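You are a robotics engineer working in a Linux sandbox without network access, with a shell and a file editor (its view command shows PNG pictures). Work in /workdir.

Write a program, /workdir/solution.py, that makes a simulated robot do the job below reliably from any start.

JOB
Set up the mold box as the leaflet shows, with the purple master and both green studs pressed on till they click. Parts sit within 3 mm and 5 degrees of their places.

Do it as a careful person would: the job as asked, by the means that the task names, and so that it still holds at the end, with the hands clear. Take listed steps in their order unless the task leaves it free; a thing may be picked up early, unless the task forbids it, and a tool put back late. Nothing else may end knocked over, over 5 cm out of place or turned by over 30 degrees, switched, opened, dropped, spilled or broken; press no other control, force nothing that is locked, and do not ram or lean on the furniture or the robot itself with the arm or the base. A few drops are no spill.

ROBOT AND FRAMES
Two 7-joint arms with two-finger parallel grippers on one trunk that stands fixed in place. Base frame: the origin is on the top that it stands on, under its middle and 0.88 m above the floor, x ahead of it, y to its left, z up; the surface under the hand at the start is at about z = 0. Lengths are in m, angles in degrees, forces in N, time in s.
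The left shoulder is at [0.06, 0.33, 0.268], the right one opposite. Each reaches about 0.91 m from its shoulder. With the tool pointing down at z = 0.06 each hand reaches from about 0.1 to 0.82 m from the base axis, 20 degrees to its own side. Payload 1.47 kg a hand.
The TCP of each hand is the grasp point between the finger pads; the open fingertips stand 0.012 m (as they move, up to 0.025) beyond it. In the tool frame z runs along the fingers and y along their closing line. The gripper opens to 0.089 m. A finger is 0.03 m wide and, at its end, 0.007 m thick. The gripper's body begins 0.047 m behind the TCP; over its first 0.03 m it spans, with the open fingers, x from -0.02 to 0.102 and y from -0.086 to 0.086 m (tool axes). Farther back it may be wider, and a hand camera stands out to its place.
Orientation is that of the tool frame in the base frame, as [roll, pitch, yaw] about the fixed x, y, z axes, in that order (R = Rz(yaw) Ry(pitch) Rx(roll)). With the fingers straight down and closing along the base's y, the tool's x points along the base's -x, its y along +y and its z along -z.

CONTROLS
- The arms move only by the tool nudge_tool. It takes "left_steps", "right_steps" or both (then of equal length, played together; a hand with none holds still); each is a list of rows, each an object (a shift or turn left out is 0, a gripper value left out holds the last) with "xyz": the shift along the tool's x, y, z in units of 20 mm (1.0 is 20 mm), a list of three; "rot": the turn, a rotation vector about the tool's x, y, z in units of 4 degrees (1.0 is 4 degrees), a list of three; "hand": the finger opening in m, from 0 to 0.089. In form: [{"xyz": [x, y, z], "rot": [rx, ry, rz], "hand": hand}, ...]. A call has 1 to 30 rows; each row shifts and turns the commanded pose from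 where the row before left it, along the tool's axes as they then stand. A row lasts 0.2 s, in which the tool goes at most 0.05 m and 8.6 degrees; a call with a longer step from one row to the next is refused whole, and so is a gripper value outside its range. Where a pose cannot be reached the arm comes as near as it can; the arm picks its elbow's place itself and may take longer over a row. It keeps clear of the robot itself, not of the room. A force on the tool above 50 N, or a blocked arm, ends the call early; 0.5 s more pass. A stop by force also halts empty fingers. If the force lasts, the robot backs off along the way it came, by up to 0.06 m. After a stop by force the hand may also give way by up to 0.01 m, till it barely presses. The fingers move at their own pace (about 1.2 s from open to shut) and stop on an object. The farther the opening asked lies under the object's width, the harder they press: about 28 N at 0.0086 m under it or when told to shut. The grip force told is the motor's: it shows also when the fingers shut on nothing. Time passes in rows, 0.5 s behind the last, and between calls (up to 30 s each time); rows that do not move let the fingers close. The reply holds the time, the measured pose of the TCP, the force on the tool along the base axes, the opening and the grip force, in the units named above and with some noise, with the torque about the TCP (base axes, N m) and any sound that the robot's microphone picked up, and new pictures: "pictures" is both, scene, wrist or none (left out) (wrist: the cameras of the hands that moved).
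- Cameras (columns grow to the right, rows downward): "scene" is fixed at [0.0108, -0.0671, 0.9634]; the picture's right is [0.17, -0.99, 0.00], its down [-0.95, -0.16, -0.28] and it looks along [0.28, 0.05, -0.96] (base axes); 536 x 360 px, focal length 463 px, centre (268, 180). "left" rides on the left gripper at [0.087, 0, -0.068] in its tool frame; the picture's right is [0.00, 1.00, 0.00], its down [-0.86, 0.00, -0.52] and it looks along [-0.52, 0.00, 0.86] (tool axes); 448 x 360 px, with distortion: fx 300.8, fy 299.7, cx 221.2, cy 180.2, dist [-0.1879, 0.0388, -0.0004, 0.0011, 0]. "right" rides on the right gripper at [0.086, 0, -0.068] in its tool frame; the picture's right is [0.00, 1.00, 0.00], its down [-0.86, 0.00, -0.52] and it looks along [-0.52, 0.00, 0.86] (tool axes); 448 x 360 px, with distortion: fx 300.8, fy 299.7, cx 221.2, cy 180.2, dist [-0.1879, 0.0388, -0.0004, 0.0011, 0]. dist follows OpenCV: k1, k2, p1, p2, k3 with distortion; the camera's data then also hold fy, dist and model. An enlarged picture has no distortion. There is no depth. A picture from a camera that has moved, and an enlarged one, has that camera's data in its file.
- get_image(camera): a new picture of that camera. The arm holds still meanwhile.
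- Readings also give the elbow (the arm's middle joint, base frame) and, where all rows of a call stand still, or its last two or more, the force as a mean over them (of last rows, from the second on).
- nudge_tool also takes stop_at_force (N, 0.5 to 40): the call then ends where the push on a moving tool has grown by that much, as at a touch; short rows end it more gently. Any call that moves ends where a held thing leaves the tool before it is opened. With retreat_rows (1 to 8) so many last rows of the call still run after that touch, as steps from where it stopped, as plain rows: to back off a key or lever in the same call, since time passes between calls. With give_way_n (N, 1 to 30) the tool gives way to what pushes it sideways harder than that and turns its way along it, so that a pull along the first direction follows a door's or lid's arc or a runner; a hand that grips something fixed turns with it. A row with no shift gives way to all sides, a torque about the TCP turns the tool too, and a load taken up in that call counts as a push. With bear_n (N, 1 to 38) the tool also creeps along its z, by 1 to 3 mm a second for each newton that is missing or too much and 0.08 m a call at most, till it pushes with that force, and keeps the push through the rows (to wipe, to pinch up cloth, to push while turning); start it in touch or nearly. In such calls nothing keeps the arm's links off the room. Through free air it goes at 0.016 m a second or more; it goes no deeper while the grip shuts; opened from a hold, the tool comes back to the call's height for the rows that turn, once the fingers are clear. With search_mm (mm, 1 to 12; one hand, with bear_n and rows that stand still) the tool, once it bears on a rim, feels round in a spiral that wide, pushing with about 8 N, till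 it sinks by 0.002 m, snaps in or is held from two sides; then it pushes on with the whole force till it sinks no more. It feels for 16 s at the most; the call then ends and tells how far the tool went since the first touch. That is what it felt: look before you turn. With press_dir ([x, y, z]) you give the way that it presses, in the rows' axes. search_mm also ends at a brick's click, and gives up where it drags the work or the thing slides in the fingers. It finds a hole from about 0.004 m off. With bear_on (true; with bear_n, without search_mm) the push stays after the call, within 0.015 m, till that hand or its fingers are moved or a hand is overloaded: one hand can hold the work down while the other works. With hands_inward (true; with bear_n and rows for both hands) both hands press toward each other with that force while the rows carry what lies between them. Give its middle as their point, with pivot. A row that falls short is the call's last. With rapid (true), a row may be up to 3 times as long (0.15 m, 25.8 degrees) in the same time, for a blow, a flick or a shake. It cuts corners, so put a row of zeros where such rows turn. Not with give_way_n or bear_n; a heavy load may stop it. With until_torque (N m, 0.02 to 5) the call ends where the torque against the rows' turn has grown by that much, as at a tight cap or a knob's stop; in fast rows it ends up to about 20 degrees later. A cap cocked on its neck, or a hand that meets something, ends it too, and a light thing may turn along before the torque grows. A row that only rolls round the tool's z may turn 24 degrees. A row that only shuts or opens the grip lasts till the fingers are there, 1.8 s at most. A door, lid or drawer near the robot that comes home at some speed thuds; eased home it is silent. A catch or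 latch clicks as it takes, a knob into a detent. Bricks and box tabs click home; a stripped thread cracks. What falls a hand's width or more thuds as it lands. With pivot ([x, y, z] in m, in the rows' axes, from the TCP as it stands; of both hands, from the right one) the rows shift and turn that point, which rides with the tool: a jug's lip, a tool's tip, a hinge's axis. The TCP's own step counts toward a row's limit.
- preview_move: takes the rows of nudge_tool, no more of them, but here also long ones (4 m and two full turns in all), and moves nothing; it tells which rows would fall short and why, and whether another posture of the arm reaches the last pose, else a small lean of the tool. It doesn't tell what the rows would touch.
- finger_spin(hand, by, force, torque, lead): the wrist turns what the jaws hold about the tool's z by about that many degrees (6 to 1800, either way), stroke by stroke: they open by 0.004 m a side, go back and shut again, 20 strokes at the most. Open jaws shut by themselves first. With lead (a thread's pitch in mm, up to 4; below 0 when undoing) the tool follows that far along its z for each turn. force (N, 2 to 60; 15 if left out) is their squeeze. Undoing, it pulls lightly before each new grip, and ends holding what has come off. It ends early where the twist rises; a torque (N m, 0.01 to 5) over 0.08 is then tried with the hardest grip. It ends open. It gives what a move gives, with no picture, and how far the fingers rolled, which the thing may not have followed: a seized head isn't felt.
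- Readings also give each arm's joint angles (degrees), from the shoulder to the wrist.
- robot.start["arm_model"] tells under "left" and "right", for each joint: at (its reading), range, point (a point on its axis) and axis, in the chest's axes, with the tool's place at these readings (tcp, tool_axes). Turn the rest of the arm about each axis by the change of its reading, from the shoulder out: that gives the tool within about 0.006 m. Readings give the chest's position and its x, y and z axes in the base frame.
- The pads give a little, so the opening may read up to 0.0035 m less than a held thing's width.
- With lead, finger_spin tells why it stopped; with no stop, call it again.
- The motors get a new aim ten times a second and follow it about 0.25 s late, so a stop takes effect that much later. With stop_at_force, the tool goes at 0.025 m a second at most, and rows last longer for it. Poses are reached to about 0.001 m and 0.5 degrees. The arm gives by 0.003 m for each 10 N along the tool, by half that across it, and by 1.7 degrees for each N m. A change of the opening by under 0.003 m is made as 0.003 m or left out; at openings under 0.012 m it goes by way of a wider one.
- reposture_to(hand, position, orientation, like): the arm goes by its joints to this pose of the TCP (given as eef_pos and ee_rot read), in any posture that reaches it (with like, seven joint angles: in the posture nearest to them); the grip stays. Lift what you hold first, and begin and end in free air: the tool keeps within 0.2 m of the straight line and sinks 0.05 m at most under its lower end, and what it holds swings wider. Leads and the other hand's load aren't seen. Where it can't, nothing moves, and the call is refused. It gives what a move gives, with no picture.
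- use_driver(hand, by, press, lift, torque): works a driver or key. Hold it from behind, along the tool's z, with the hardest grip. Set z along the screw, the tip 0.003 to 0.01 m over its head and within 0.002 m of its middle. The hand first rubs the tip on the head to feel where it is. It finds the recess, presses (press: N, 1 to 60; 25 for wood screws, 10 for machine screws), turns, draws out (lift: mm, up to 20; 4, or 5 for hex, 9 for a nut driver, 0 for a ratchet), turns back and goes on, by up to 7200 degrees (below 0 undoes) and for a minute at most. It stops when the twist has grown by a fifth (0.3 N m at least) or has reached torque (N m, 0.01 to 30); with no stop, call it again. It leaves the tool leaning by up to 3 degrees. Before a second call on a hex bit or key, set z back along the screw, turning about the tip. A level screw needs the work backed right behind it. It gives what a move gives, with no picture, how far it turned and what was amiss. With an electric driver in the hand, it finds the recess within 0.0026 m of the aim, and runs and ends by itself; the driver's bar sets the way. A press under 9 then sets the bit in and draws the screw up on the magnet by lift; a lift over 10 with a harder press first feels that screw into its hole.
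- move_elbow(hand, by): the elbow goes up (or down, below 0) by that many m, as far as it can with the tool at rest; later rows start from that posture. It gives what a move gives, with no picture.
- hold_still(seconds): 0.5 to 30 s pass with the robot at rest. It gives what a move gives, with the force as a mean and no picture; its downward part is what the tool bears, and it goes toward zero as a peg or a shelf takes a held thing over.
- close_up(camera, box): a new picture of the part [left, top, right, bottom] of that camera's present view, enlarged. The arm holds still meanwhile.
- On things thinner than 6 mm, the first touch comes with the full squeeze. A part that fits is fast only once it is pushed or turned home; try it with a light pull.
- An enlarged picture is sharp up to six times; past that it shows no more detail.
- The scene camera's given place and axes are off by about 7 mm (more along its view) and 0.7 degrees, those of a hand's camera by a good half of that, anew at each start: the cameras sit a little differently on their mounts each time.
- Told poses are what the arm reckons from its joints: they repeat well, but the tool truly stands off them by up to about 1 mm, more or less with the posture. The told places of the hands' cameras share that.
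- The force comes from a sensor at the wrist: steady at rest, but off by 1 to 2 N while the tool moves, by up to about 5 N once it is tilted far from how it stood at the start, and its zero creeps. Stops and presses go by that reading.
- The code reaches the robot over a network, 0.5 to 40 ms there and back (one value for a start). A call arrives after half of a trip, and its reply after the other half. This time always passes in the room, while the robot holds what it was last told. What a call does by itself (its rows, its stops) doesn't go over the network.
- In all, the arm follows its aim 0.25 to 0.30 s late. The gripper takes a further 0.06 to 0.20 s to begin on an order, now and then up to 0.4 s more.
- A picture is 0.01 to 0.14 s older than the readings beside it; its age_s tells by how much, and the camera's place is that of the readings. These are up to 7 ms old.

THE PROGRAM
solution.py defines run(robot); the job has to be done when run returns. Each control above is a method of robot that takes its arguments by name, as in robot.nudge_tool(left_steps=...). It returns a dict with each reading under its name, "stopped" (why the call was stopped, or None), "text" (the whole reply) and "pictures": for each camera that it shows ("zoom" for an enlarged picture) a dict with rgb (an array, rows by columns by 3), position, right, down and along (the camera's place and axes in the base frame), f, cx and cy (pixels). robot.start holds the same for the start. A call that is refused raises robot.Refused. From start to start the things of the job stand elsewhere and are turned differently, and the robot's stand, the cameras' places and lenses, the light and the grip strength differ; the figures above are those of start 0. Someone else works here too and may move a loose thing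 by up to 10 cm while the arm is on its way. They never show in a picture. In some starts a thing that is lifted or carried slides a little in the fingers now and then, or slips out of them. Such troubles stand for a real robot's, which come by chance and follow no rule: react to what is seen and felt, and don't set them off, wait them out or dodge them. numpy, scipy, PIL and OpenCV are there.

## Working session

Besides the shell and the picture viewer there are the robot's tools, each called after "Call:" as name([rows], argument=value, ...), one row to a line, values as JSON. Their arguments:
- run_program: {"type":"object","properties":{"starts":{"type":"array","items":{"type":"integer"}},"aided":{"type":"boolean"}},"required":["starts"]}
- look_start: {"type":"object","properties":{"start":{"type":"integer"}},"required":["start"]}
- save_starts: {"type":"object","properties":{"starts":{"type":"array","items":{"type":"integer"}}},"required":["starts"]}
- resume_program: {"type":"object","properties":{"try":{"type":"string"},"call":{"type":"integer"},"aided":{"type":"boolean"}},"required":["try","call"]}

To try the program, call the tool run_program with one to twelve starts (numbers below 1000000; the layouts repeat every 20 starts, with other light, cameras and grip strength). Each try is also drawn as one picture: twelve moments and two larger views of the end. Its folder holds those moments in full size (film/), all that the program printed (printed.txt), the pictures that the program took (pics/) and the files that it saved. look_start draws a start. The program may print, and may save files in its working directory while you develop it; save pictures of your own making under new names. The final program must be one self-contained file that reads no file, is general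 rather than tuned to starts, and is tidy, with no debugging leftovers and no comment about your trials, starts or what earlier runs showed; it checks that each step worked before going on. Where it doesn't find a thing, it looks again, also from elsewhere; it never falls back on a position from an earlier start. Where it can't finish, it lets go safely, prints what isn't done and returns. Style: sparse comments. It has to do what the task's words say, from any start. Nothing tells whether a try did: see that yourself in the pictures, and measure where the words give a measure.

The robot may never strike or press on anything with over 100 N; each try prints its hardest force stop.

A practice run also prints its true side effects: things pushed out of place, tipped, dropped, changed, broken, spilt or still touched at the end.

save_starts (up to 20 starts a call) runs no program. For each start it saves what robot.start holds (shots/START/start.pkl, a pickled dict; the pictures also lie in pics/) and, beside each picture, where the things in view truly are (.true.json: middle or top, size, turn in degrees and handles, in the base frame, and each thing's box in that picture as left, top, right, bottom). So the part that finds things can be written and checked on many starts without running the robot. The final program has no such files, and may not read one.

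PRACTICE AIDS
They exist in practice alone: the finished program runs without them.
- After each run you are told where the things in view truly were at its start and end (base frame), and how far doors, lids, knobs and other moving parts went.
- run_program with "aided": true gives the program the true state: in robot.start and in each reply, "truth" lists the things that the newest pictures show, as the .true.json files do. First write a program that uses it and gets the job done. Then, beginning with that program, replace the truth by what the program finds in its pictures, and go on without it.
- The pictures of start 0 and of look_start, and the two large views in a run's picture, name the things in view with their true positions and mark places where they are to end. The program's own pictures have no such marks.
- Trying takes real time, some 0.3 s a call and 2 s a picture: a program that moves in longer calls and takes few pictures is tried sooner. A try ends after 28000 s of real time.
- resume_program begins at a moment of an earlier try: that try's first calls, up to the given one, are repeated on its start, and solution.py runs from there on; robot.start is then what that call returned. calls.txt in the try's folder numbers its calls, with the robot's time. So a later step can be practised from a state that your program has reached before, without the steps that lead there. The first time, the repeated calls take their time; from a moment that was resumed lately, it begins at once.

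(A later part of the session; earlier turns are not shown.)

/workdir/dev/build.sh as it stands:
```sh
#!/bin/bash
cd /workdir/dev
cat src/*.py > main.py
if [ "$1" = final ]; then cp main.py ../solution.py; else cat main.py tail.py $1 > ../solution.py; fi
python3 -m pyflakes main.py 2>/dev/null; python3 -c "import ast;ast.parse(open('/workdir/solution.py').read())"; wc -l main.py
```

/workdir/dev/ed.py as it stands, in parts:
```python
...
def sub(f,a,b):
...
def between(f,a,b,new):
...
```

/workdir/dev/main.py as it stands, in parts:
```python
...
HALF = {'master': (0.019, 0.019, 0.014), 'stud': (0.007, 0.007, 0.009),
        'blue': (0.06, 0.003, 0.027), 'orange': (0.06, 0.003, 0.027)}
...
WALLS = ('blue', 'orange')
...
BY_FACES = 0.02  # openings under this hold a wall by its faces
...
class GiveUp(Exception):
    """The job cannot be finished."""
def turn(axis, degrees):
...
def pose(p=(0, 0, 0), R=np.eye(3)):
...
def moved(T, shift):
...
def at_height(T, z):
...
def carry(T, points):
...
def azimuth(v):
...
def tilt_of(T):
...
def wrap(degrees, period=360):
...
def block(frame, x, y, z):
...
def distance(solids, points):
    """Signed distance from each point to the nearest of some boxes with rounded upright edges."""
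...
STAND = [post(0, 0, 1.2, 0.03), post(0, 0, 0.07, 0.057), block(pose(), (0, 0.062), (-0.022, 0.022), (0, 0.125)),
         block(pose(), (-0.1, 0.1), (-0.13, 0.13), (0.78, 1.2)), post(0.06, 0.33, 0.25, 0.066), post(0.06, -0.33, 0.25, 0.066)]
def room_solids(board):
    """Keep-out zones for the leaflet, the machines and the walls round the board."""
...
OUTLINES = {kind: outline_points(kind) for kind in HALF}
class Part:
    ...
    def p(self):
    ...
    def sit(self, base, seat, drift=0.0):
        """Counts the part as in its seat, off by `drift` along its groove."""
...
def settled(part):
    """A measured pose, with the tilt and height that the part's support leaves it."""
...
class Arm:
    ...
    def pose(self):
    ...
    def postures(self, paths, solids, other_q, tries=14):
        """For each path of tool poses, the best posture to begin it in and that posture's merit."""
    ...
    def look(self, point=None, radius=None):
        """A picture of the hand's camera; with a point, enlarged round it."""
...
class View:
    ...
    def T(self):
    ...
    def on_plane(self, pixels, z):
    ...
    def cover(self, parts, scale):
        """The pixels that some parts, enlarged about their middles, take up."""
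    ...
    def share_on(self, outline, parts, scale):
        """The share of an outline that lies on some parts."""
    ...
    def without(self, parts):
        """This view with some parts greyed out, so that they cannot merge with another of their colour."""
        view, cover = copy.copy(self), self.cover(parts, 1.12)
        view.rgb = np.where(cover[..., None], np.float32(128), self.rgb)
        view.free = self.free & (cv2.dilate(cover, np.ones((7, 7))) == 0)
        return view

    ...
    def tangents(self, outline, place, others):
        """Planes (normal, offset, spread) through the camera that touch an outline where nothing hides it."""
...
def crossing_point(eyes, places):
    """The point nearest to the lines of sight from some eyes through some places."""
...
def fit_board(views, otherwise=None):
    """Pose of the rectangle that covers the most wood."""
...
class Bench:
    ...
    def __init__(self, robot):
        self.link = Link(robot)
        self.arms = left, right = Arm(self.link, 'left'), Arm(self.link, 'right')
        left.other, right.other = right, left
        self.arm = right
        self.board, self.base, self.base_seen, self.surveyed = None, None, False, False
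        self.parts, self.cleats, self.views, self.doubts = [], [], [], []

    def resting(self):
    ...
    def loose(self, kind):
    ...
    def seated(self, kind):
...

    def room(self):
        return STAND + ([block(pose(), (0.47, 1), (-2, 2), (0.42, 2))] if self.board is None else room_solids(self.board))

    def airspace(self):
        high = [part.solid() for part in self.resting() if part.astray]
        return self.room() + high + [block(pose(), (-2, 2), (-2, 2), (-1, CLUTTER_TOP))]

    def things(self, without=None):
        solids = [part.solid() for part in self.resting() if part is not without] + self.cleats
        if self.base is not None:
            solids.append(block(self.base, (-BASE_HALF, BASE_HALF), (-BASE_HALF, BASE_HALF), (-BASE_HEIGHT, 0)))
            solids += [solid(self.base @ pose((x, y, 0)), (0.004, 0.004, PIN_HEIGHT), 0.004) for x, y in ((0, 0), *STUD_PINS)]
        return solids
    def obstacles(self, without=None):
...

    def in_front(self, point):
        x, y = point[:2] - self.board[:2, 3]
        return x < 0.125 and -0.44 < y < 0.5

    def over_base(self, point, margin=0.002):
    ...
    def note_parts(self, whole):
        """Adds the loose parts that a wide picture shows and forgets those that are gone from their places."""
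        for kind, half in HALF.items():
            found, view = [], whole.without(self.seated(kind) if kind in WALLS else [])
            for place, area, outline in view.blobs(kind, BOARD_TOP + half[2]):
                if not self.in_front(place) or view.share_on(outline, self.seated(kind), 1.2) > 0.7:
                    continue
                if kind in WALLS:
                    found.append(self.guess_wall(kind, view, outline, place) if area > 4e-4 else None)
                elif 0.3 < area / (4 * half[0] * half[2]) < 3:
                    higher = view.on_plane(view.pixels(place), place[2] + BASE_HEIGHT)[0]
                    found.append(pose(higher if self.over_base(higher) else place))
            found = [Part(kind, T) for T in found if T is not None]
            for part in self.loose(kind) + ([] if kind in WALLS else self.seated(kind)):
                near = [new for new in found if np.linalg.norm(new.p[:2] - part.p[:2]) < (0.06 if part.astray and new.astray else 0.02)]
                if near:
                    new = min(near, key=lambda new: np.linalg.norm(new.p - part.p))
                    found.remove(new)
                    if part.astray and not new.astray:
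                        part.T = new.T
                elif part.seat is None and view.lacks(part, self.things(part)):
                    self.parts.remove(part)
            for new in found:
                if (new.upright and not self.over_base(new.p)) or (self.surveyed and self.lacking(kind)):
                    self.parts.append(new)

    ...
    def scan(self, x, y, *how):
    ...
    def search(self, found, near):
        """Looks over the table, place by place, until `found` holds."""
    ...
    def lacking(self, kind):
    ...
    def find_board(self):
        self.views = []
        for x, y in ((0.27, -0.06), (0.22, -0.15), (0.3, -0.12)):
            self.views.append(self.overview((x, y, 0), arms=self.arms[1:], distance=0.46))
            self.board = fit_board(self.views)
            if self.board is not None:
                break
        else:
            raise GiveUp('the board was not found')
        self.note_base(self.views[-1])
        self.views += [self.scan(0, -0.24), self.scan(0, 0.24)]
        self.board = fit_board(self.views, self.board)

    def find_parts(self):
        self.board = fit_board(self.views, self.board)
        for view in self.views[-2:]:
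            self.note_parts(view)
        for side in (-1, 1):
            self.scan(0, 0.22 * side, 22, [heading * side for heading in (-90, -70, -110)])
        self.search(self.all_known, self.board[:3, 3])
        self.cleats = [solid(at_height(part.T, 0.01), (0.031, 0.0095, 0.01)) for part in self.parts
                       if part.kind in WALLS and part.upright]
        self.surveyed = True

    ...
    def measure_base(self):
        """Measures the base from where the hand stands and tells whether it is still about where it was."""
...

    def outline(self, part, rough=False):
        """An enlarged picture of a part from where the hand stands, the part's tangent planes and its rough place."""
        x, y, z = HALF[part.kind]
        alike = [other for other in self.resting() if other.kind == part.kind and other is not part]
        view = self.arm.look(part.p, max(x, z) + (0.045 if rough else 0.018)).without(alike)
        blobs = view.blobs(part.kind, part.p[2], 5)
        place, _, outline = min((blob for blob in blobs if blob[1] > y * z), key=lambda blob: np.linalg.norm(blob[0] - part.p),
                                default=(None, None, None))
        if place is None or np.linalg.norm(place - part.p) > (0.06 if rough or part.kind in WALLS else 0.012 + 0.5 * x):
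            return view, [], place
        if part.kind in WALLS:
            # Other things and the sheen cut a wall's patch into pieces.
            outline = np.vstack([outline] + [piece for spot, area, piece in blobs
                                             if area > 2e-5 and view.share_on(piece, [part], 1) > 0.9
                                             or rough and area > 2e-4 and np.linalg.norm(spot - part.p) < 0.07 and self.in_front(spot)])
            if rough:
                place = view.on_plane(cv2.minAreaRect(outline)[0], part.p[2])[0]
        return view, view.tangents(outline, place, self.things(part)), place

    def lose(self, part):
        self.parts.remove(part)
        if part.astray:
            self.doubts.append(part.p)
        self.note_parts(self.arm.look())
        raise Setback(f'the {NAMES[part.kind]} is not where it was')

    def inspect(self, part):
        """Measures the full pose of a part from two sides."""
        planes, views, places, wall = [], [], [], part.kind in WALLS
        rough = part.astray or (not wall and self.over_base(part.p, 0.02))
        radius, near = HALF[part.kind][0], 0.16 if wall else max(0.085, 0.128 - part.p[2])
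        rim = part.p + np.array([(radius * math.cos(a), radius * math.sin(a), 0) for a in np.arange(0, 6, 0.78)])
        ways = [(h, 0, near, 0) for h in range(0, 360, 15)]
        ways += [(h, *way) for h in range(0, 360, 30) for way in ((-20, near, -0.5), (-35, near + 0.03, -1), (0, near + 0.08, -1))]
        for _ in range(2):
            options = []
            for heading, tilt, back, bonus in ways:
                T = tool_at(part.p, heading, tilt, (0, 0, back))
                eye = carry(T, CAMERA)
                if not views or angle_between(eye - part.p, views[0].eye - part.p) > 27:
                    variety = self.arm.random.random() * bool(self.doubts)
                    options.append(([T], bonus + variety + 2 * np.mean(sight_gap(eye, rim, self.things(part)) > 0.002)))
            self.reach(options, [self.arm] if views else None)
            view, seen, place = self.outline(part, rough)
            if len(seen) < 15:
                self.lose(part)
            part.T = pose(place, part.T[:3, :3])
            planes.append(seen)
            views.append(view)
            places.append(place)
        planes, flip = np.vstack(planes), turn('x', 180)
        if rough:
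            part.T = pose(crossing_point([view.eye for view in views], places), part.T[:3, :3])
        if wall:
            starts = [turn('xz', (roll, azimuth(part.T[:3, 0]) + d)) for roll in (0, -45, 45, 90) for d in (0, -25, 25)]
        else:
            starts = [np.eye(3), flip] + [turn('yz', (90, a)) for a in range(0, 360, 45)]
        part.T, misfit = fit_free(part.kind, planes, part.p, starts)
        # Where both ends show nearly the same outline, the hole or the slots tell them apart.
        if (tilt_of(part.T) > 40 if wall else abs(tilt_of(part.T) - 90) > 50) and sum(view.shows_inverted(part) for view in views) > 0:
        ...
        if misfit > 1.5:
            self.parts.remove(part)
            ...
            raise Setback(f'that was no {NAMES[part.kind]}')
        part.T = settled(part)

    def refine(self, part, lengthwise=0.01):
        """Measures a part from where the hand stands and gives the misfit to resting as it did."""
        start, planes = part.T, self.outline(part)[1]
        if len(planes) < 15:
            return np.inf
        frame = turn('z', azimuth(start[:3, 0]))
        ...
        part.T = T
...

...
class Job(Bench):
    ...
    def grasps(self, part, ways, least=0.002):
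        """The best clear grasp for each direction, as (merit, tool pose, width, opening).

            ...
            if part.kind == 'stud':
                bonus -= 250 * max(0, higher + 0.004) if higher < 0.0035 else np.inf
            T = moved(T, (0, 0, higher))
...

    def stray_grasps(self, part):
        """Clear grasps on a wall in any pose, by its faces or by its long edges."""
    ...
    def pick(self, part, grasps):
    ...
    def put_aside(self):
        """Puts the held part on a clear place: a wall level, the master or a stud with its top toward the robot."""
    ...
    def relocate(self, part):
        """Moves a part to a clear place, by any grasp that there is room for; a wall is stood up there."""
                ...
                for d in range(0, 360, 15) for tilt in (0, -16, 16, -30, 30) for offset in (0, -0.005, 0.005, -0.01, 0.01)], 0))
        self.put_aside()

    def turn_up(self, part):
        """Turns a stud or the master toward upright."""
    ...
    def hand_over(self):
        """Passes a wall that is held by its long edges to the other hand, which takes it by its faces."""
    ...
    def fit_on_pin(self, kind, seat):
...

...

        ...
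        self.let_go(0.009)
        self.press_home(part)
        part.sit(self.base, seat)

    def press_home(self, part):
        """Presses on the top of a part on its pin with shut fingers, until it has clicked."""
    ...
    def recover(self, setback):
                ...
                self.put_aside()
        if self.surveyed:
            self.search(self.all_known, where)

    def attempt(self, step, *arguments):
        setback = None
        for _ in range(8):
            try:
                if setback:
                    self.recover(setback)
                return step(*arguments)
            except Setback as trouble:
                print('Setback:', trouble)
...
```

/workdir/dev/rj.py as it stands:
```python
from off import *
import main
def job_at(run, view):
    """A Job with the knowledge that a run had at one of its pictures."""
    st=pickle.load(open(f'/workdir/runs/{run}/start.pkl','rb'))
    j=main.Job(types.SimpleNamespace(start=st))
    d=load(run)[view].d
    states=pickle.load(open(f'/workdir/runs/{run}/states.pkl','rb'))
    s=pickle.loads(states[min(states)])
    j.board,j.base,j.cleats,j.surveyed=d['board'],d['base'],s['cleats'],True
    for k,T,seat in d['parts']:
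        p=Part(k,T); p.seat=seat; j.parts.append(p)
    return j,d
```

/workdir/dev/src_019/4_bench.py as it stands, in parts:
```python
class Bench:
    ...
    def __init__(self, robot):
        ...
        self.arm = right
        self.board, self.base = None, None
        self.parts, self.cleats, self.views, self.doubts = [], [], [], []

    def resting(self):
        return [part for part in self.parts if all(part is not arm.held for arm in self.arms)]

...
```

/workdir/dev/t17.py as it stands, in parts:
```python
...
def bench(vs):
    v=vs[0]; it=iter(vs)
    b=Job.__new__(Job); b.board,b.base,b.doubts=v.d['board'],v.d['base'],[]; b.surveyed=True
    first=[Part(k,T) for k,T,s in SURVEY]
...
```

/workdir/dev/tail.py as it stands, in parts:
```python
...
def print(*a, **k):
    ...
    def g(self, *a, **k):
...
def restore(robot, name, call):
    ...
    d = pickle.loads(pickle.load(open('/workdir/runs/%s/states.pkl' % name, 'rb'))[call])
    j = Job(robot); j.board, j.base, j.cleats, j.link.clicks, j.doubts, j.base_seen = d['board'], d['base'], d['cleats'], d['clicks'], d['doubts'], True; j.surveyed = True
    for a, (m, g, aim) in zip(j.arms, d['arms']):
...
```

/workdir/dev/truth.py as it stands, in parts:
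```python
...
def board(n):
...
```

```bash
cd /workdir/dev; cat ed.py; cat > e3.py <<'E'
from ed import *
sub(V, '''        view, cover = copy.copy(self), self.cover(parts, 1.12)
''', '''        view, cover = copy.copy(self), self.cover(parts, 1.45 if parts and parts[0].kind == 'stud' else 1.12)
''')
sub(B, '''        self.board, self.base, self.base_seen, self.surveyed = None, None, False, False
        self.parts, self.cleats, self.views, self.doubts = [], [], [], []
''', '''        self.board, self.base = None, None
        self.base_seen = self.surveyed = self.retrying = False
        self.parts, self.cleats, self.views, self.doubts = [], [], [], []
        self.zones = [block(pose(), (0.47, 1), (-2, 2), (0.42, 2))]
''')
between(B, '''    def room(self):''', '''    def airspace(self):''', '''    def room(self):
        return STAND + self.zones

    def make_room(self, part):
        """Moves back the keep-out zones that a part lies in, as the things they stand for must be behind it."""
        shifts = np.array([d * turn('z', a)[:, 0] for d in np.arange(0, 0.046, 0.001) for a in range(0, 360, 30)])
        corners = carry(part.T, OUTLINES[part.kind][::1 if part.kind in WALLS else 3])
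        for i, (T, *size) in enumerate(self.zones):
            clear = distance([self.zones[i]], corners - shifts[:, None]).min(1) > 0
            self.zones[i] = moved(T, shifts[clear.argmax()]), *size

''')
sub(B, '''            raise GiveUp('the board was not found')
''', '''            raise GiveUp('the board was not found')
        self.zones = room_solids(self.board)
''')
sub(B, '''    def find_parts(self):
        self.board = fit_board(self.views, self.board)
''', '''    def find_parts(self):
        self.board = fit_board(self.views, self.board)
        self.zones = room_solids(self.board)
''')
sub(B, '''    def in_front(self, point):
        x, y = point[:2] - self.board[:2, 3]
        return x < 0.125 and -0.44 < y < 0.5
''', '''    def in_front(self, point, leeway=0):
        x, y = point[:2] - self.board[:2, 3]
        return x < 0.125 + leeway and -0.44 < y < 0.5
''')
sub(B, '''                if not self.in_front(place) or view.share_on(outline, self.seated(kind), 1.2) > 0.7:
''', '''                # The foot of the leaflet, whose print has the same colours, counts only in the search for a lost part.
                if not self.in_front(place, 0.035 * (self.surveyed and self.lacking(kind))):
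                    continue
                if view.share_on(outline, self.seated(kind), 1.2) > 0.7:
''')
between(B, '''    def outline(self, part, rough=False):''', '''    def lose(self, part):''', '''    def outline(self, part, rough=False):
        """An enlarged picture of a part from where the hand stands, with its outline and rough place if it is there."""
        x, y, z = HALF[part.kind]
        alike = [other for other in self.resting() if other.kind == part.kind and other is not part]
        view = self.arm.look(part.p, max(x, z) + (0.045 if rough else 0.018)).without(alike)
        blobs = view.blobs(part.kind, part.p[2], 5)
        place, _, outline = min((blob for blob in blobs if blob[1] > y * z), key=lambda blob: np.linalg.norm(blob[0] - part.p),
                                default=(None, None, None))
        if place is None or np.linalg.norm(place - part.p) > (0.06 if rough or part.kind in WALLS else 0.012 + 0.5 * x):
            return view, None, None
        if part.kind in WALLS:
            # Other things and the sheen cut a wall's patch into pieces.
            outline = np.vstack([outline] + [piece for spot, area, piece in blobs
                                             if area > 2e-5 and view.share_on(piece, [part], 1) > 0.9
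                                             or rough and area > 2e-4 and np.linalg.norm(spot - part.p) < 0.07 and self.in_front(spot)])
            if rough:
                place = view.on_plane(cv2.minAreaRect(outline)[0], part.p[2])[0]
        return view, outline, place

''')
sub(B, '''        planes, views, places, wall = [], [], [], part.kind in WALLS
''', '''        views, outlines, places, wall = [], [], [], part.kind in WALLS
''')
sub(B, '''self.arm.random.random() * bool(self.doubts)''', '''self.arm.random.random() * self.retrying''')
between(B, '''            view, seen, place = self.outline(part, rough)''', '''        if wall:
            starts''', '''            view, outline, place = self.outline(part, rough)
            if outline is None:
                self.lose(part)
            part.T = pose(place, part.T[:3, :3])
            views.append(view)
            outlines.append(outline)
            places.append(place)
        if rough:
            part.T = pose(crossing_point([view.eye for view in views], places), part.T[:3, :3])
        planes = [view.tangents(outline, part.p, self.things(part)) for view, outline in zip(views, outlines)]
        if min(map(len, planes)) < 15:
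            self.lose(part)
        planes, flip = np.vstack(planes), turn('x', 180)
''')
sub(B, '''        start, planes = part.T, self.outline(part)[1]
        if len(planes) < 15:
''', '''        start, (view, outline, place) = part.T, self.outline(part)
        planes = [] if outline is None else view.tangents(outline, place, self.things(part))
        if len(planes) < 15:
''')
sub(J, '''bonus -= 250 * max(0, higher + 0.004)''', '''bonus -= 450 * max(0, higher + 0.004)''')
between(J, '''        if part.kind in WALLS:
            self.pick(part, self.stray_grasps(part))''', '''        self.put_aside()

    def turn_up''', '''        if part.tries:
            self.make_room(part)
        if part.kind in WALLS:
            self.pick(part, self.stray_grasps(part))
            if self.arm.opening > BY_FACES:
                self.hand_over()
        else:
            def askew(d):
                # Held aslant or by its round end, a lying stud may be squeezed out.
                return abs(wrap(d, 90)) / 8 + 3.5 * (part.kind == 'stud' and abs(wrap(d, 180)) > 45)

            toward, lying = azimuth(part.T[:3, 2]), abs(tilt_of(part.T) - 90) < 60
            self.pick(part, self.grasps(part, [
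                (toward + d, tilt, offset, -lying * askew(d) - 40 * abs(offset))
                for d in [*range(0, 360, 15), -7, 7, 173, 187] for tilt in (0, -16, 16, -30, 30)
                for offset in (0, -0.005, 0.005, -0.01, 0.01)], 0))
''')
sub(J, '''        self.press_home(part)
        part.sit(self.base, seat)
''', '''        self.press_home(part)
        part.sit(self.base, seat)
        self.measure_base()
''')
sub(J, '''        if self.surveyed:
            self.search(self.all_known, where)

    def attempt(self, step, *arguments):
        setback = None
        for _ in range(8):
            try:
                if setback:
''', '''        if self.surveyed:
            self.base_seen = False
            self.search(self.all_known, where)

    def attempt(self, step, *arguments):
        setback = None
        for _ in range(10):
            try:
                self.retrying = setback is not None
                if setback:
''')
E
python3 e3.py && ./build.sh; grep -n "tries" src/*.py
```

```text
G,A,V,B,J=['/workdir/dev/src/'+x for x in ('1_geometry.py','2_arm.py','3_vision.py','4_bench.py','5_job.py')]
def sub(f,a,b):
    s=open(f).read(); assert s.count(a)==1,(f,a,s.count(a)); open(f,'w').write(s.replace(a,b))
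def between(f,a,b,new):
    s=open(f).read(); i=s.index(a); j=s.index(b,i+1) if b else len(s); open(f,'w').write(s[:i]+new+s[j:])
1690 main.py
src/1_geometry.py:199:        self.failed_grasps, self.tries = [], 0
src/2_arm.py:136:    def postures(self, paths, solids, other_q, tries=14):
src/2_arm.py:138:        goals = np.repeat(np.array(paths), tries, 0)
src/2_arm.py:140:        seeds[::tries] = self.joints
src/2_arm.py:151:        merit = np.where((gap > 0.003) & (margin > 4) & (ease > 0.015), merit, -np.inf).reshape(len(paths), tries)
src/2_arm.py:152:        best = merit.argmax(1) + tries * np.arange(len(paths))
src/5_job.py:65:        part.tries += 1
src/5_job.py:81:        part.failed_grasps, part.tries = [], 0
src/5_job.py:146:        if part.tries:
src/5_job.py:262:        return min(sure() or self.loose(kind), key=lambda part: (part.astray, part.tries // 2, np.linalg.norm(part.p - self.base[:3, 3])))
src/5_job.py:386:        strays = [part for part in self.resting() if part.astray and (not ready or not part.tries or self.over_base(part.p, 0.03))]
```

```bash
cd /workdir/dev; cat > e3.py <<'E'
from ed import *
between(B, '''    def make_room(self, part):''', '''    def airspace(self):''', '''    def make_room(self, part):
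        """Moves back the keep-out zones that a part lies in, as the things they stand for must be behind it."""
        shifts = np.array([d * turn('z', a)[:, 0] for d in np.arange(0, 0.046, 0.001) for a in range(0, 360, 30)])
        corners = carry(part.T, OUTLINES[part.kind]) - shifts[:, None]
        self.zones = [(moved(zone[0], shifts[np.argmax(distance([zone], corners).min(1) > 0)]), *zone[1:])
                      for zone in room_solids(self.board)]

''')
sub(J, '''        if part.tries:
            self.make_room(part)
''', '')
sub(B, '''        part.T = settled(part)

    def refine''', '''        part.T = settled(part)
        self.make_room(part)

    def refine''')
sub(J, '''            self.base_seen = False
            self.search(self.all_known, where)
''', '''            self.search(self.all_known, where)
            with contextlib.suppress(Unreachable):
                self.scan(*carry(np.linalg.inv(self.board), self.base[:3, 3])[:2])
''')
E
python3 e3.py; sed -i 's/j.surveyed = True$/j.surveyed = True; j.zones = room_solids(j.board)/' tail.py; sed -i "s/j.board,j.base,j.cleats,j.surveyed=d\['board'\],d\['base'\],s\['cleats'\],True/&; j.zones=room_solids(j.board)/" rj.py; sed -i 's/b.surveyed=True/b.surveyed=True; b.retrying=False; b.zones=room_solids(b.board)/' t17.py; ./build.sh
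cat > t19.py <<'E'
from rj import *
import time
j,d=job_at('031_start106',56)
part=j.loose('stud')[0]; print(part.p,azimuth(part.T[:3,2]))
t=time.time(); j.make_room(part); print(time.time()-t,[(z[0][:3,3]-y[0][:3,3]).round(3).tolist() for z,y in zip(j.zones,room_solids(j.board))])
def pick(part,grasps):
    print('t',time.time()-t)
    for m,T,w,o in sorted(grasps,key=lambda g:-g[0])[:8]:
        back=moved(T,(0,0,0.04)); path=[at_height(back,0.125),back,T]
        print('%.1f'%m,'head %.0f tilt %.0f'%(azimuth(T[:3,0])+180,180-tilt_of(T)),'w %.4f o %.3f'%(w,o),T[:3,3],[a.postures([path],j.obstacles(),a.REST,30)[1][0].round(1) for a in j.arms])
j.pick=pick; j.put_aside=lambda:0
for az in (57,0,90,180,135):
    part.T=pose(part.p,turn('yz',(90,az))); j.make_room(part); print(az); t=time.time(); j.relocate(part)
E
python3 t19.py; python3 t17.py small 030 | awk '{print $1,$2,$3,$4,$5,$6,$7,$8,$9,$10,$11,$12,$13}' | grep -v "ok 0\.[0-4]"; python3 t17.py walls 028 025 024 | cut -c1-100
```

```text
1689 main.py
[0.4065 0.0773 0.007 ] 56.771862615601634
0.07519340515136719 [[0.019, 0.0, 0.0], [0.0, 0.0, 0.0], [0.0, 0.0, 0.0], [0.0, 0.0, 0.0], [0.0, 0.0, 0.0], [0.0, 0.0, 0.0], [0.0, 0.0, 0.0], [0.0, 0.0, 0.0], [0.0, 0.0, 0.0], [0.0, 0.0, 0.0]]
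57
t 1.2519075870513916
-6.8 head 12 tilt 0 w 0.0206 o 0.027 [0.3967 0.0752 0.0306] [np.float64(1.4), np.float64(1.3)]
-7.2 head 357 tilt 0 w 0.0208 o 0.027 [0.3965 0.0778 0.0276] [np.float64(1.4), np.float64(1.3)]
-8.2 head 207 tilt 16 w 0.0193 o 0.025 [0.3918 0.0698 0.0316] [np.float64(-inf), np.float64(-inf)]
-8.6 head 342 tilt 0 w 0.0199 o 0.026 [0.397  0.0804 0.0353] [np.float64(1.3), np.float64(1.4)]
-9.0 head 342 tilt 16 w 0.0199 o 0.026 [0.3908 0.0824 0.0303] [np.float64(1.0), np.float64(1.5)]
-9.8 head 357 tilt 16 w 0.0208 o 0.039 [0.39   0.0782 0.0302] [np.float64(0.8), np.float64(1.1)]
-9.9 head 162 tilt 16 w 0.0199 o 0.026 [0.3908 0.0824 0.0316] [np.float64(-inf), np.float64(-inf)]
-11.7 head 177 tilt 30 w 0.0208 o 0.027 [0.394  0.078  0.0312] [np.float64(1.1), np.float64(1.3)]
0
t 1.2870244979858398
0.5 head 360 tilt 0 w 0.0140 o 0.025 [0.3965 0.0773 0.0276] [np.float64(1.4), np.float64(1.3)]
-0.8 head 353 tilt 0 w 0.0155 o 0.021 [0.3966 0.0785 0.0276] [np.float64(1.4), np.float64(1.3)]
-0.8 head 7 tilt 0 w 0.0155 o 0.021 [0.3966 0.0761 0.0276] [np.float64(1.4), np.float64(1.3)]
-2.4 head 360 tilt 16 w 0.0140 o 0.025 [0.3948 0.0773 0.0302] [np.float64(0.8), np.float64(1.0)]
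-3.0 head 345 tilt 0 w 0.0171 o 0.023 [0.3968 0.0799 0.0306] [np.float64(1.3), np.float64(1.4)]
-3.0 head 15 tilt 0 w 0.0171 o 0.023 [0.3968 0.0747 0.0306] [np.float64(1.5), np.float64(1.3)]
-3.6 head 353 tilt 16 w 0.0155 o 0.033 [0.3901 0.0793 0.0302] [np.float64(0.9), np.float64(1.3)]
-4.0 head 180 tilt 30 w 0.0140 o 0.025 [0.394  0.0773 0.0312] [np.float64(1.2), np.float64(1.3)]
90
t 1.2992115020751953
-3.6 head 360 tilt 0 w 0.0180 o 0.024 [0.3965 0.0773 0.0276] [np.float64(1.3), np.float64(1.2)]
-6.2 head 360 tilt 16 w 0.0180 o 0.036 [0.39   0.0773 0.0303] [np.float64(0.7), np.float64(1.0)]
-8.1 head 180 tilt 30 w 0.0180 o 0.024 [0.3939 0.0773 0.0312] [np.float64(1.1), np.float64(1.3)]
-8.7 head 15 tilt 0 w 0.0199 o 0.026 [0.3968 0.0747 0.0353] [np.float64(1.5), np.float64(1.3)]
-8.7 head 345 tilt 0 w 0.0199 o 0.026 [0.3968 0.0799 0.0353] [np.float64(1.3), np.float64(1.3)]
-9.2 head 345 tilt 16 w 0.0199 o 0.026 [0.3905 0.0816 0.0303] [np.float64(1.0), np.float64(1.5)]
180
t 1.2644050121307373
1.1 head 360 tilt 0 w 0.0140 o 0.032 [0.3965 0.0773 0.0276] [np.float64(1.5), np.float64(1.3)]
-0.4 head 353 tilt 0 w 0.0155 o 0.026 [0.3966 0.0785 0.0276] [np.float64(1.5), np.float64(1.3)]
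-0.4 head 7 tilt 0 w 0.0155 o 0.026 [0.3966 0.0761 0.0276] [np.float64(1.5), np.float64(1.3)]
-1.8 head 15 tilt 0 w 0.0171 o 0.023 [0.3968 0.0747 0.0276] [np.float64(1.5), np.float64(1.4)]
-1.8 head 345 tilt 0 w 0.0171 o 0.023 [0.3968 0.0799 0.0276] [np.float64(1.3), np.float64(1.4)]
-1.9 head 360 tilt 16 w 0.0140 o 0.032 [0.3948 0.0773 0.0302] [np.float64(0.8), np.float64(1.0)]
-3.3 head 353 tilt 16 w 0.0155 o 0.026 [0.3948 0.0787 0.0302] [np.float64(0.9), np.float64(1.2)]
-3.4 head 180 tilt 30 w 0.0140 o 0.032 [0.394  0.0773 0.0312] [np.float64(1.2), np.float64(1.4)]
135
t 1.2820782661437988
-3.4 head 315 tilt 0 w 0.0140 o 0.020 [0.3994 0.0844 0.0353] [np.float64(1.0), np.float64(1.5)]
-3.8 head 345 tilt 0 w 0.0193 o 0.025 [0.3968 0.0799 0.0276] [np.float64(1.3), np.float64(1.4)]
-3.9 head 315 tilt 16 w 0.0140 o 0.020 [0.3948 0.089  0.0302] [np.float64(0.2), np.float64(1.0)]
-3.9 head 135 tilt 16 w 0.0140 o 0.020 [0.3948 0.089  0.0302] [np.float64(0.5), np.float64(1.1)]
-4.2 head 322 tilt 0 w 0.0155 o 0.021 [0.3986 0.0835 0.0353] [np.float64(1.0), np.float64(1.5)]
-4.5 head 360 tilt 0 w 0.0206 o 0.039 [0.3965 0.0773 0.0276] [np.float64(1.5), np.float64(1.3)]
-4.7 head 322 tilt 16 w 0.0155 o 0.021 [0.3935 0.0875 0.0302] [np.float64(-0.9), np.float64(1.3)]
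-4.7 head 142 tilt 16 w 0.0155 o 0.021 [0.3935 0.0875 0.0302] [np.float64(0.3), np.float64(1.0)]
030_start42 354 stud the stud is -1.00 [-82. 47. -0.] tilt 90/90 z
030_start44 125 master ok 0.51 [-1. -0. -0.] tilt 20/22 z 0.02 
030_start44 283 stud the stud is -1.00 [ 30. -43. -0.] tilt 90/90
030_start47 99 stud the stud is -1.00 [55. 25. -0.] tilt 90/90 z
030_start50 127 stud ok 0.96 [-1. -2. 2.] tilt 108/118 z 0.033 
030_start50 151 stud ok 0.74 [-0. -1. 2.] tilt 90/93 z 0.032 Traceback (most recent call last):
  File "/workdir/dev/t17.py", line 19, in <module>
    vs=load(d.split('/')[-1]); SURVEY=next((v.d['parts'] for v in vs if v.d['tag'][-2] in('inspect','refine')),[])
  File "/workdir/dev/off.py", line 7, in load
    f=(glob.glob(f'/workdir/runs/{run}/views.pkl') or glob.glob(f'/workdir/runs/{run}*/views.pkl'))[0]
      ~~~~~~~~~~~~~~~~~~~~~~~~~~~~~~~~~~~~~~~~~~~~~~~~~~~~~~~~~~~~~~~~~~~~~~~~~~~~~~~~~~~~~~~~~~~~~^^^
IndexError: list index out of range
```

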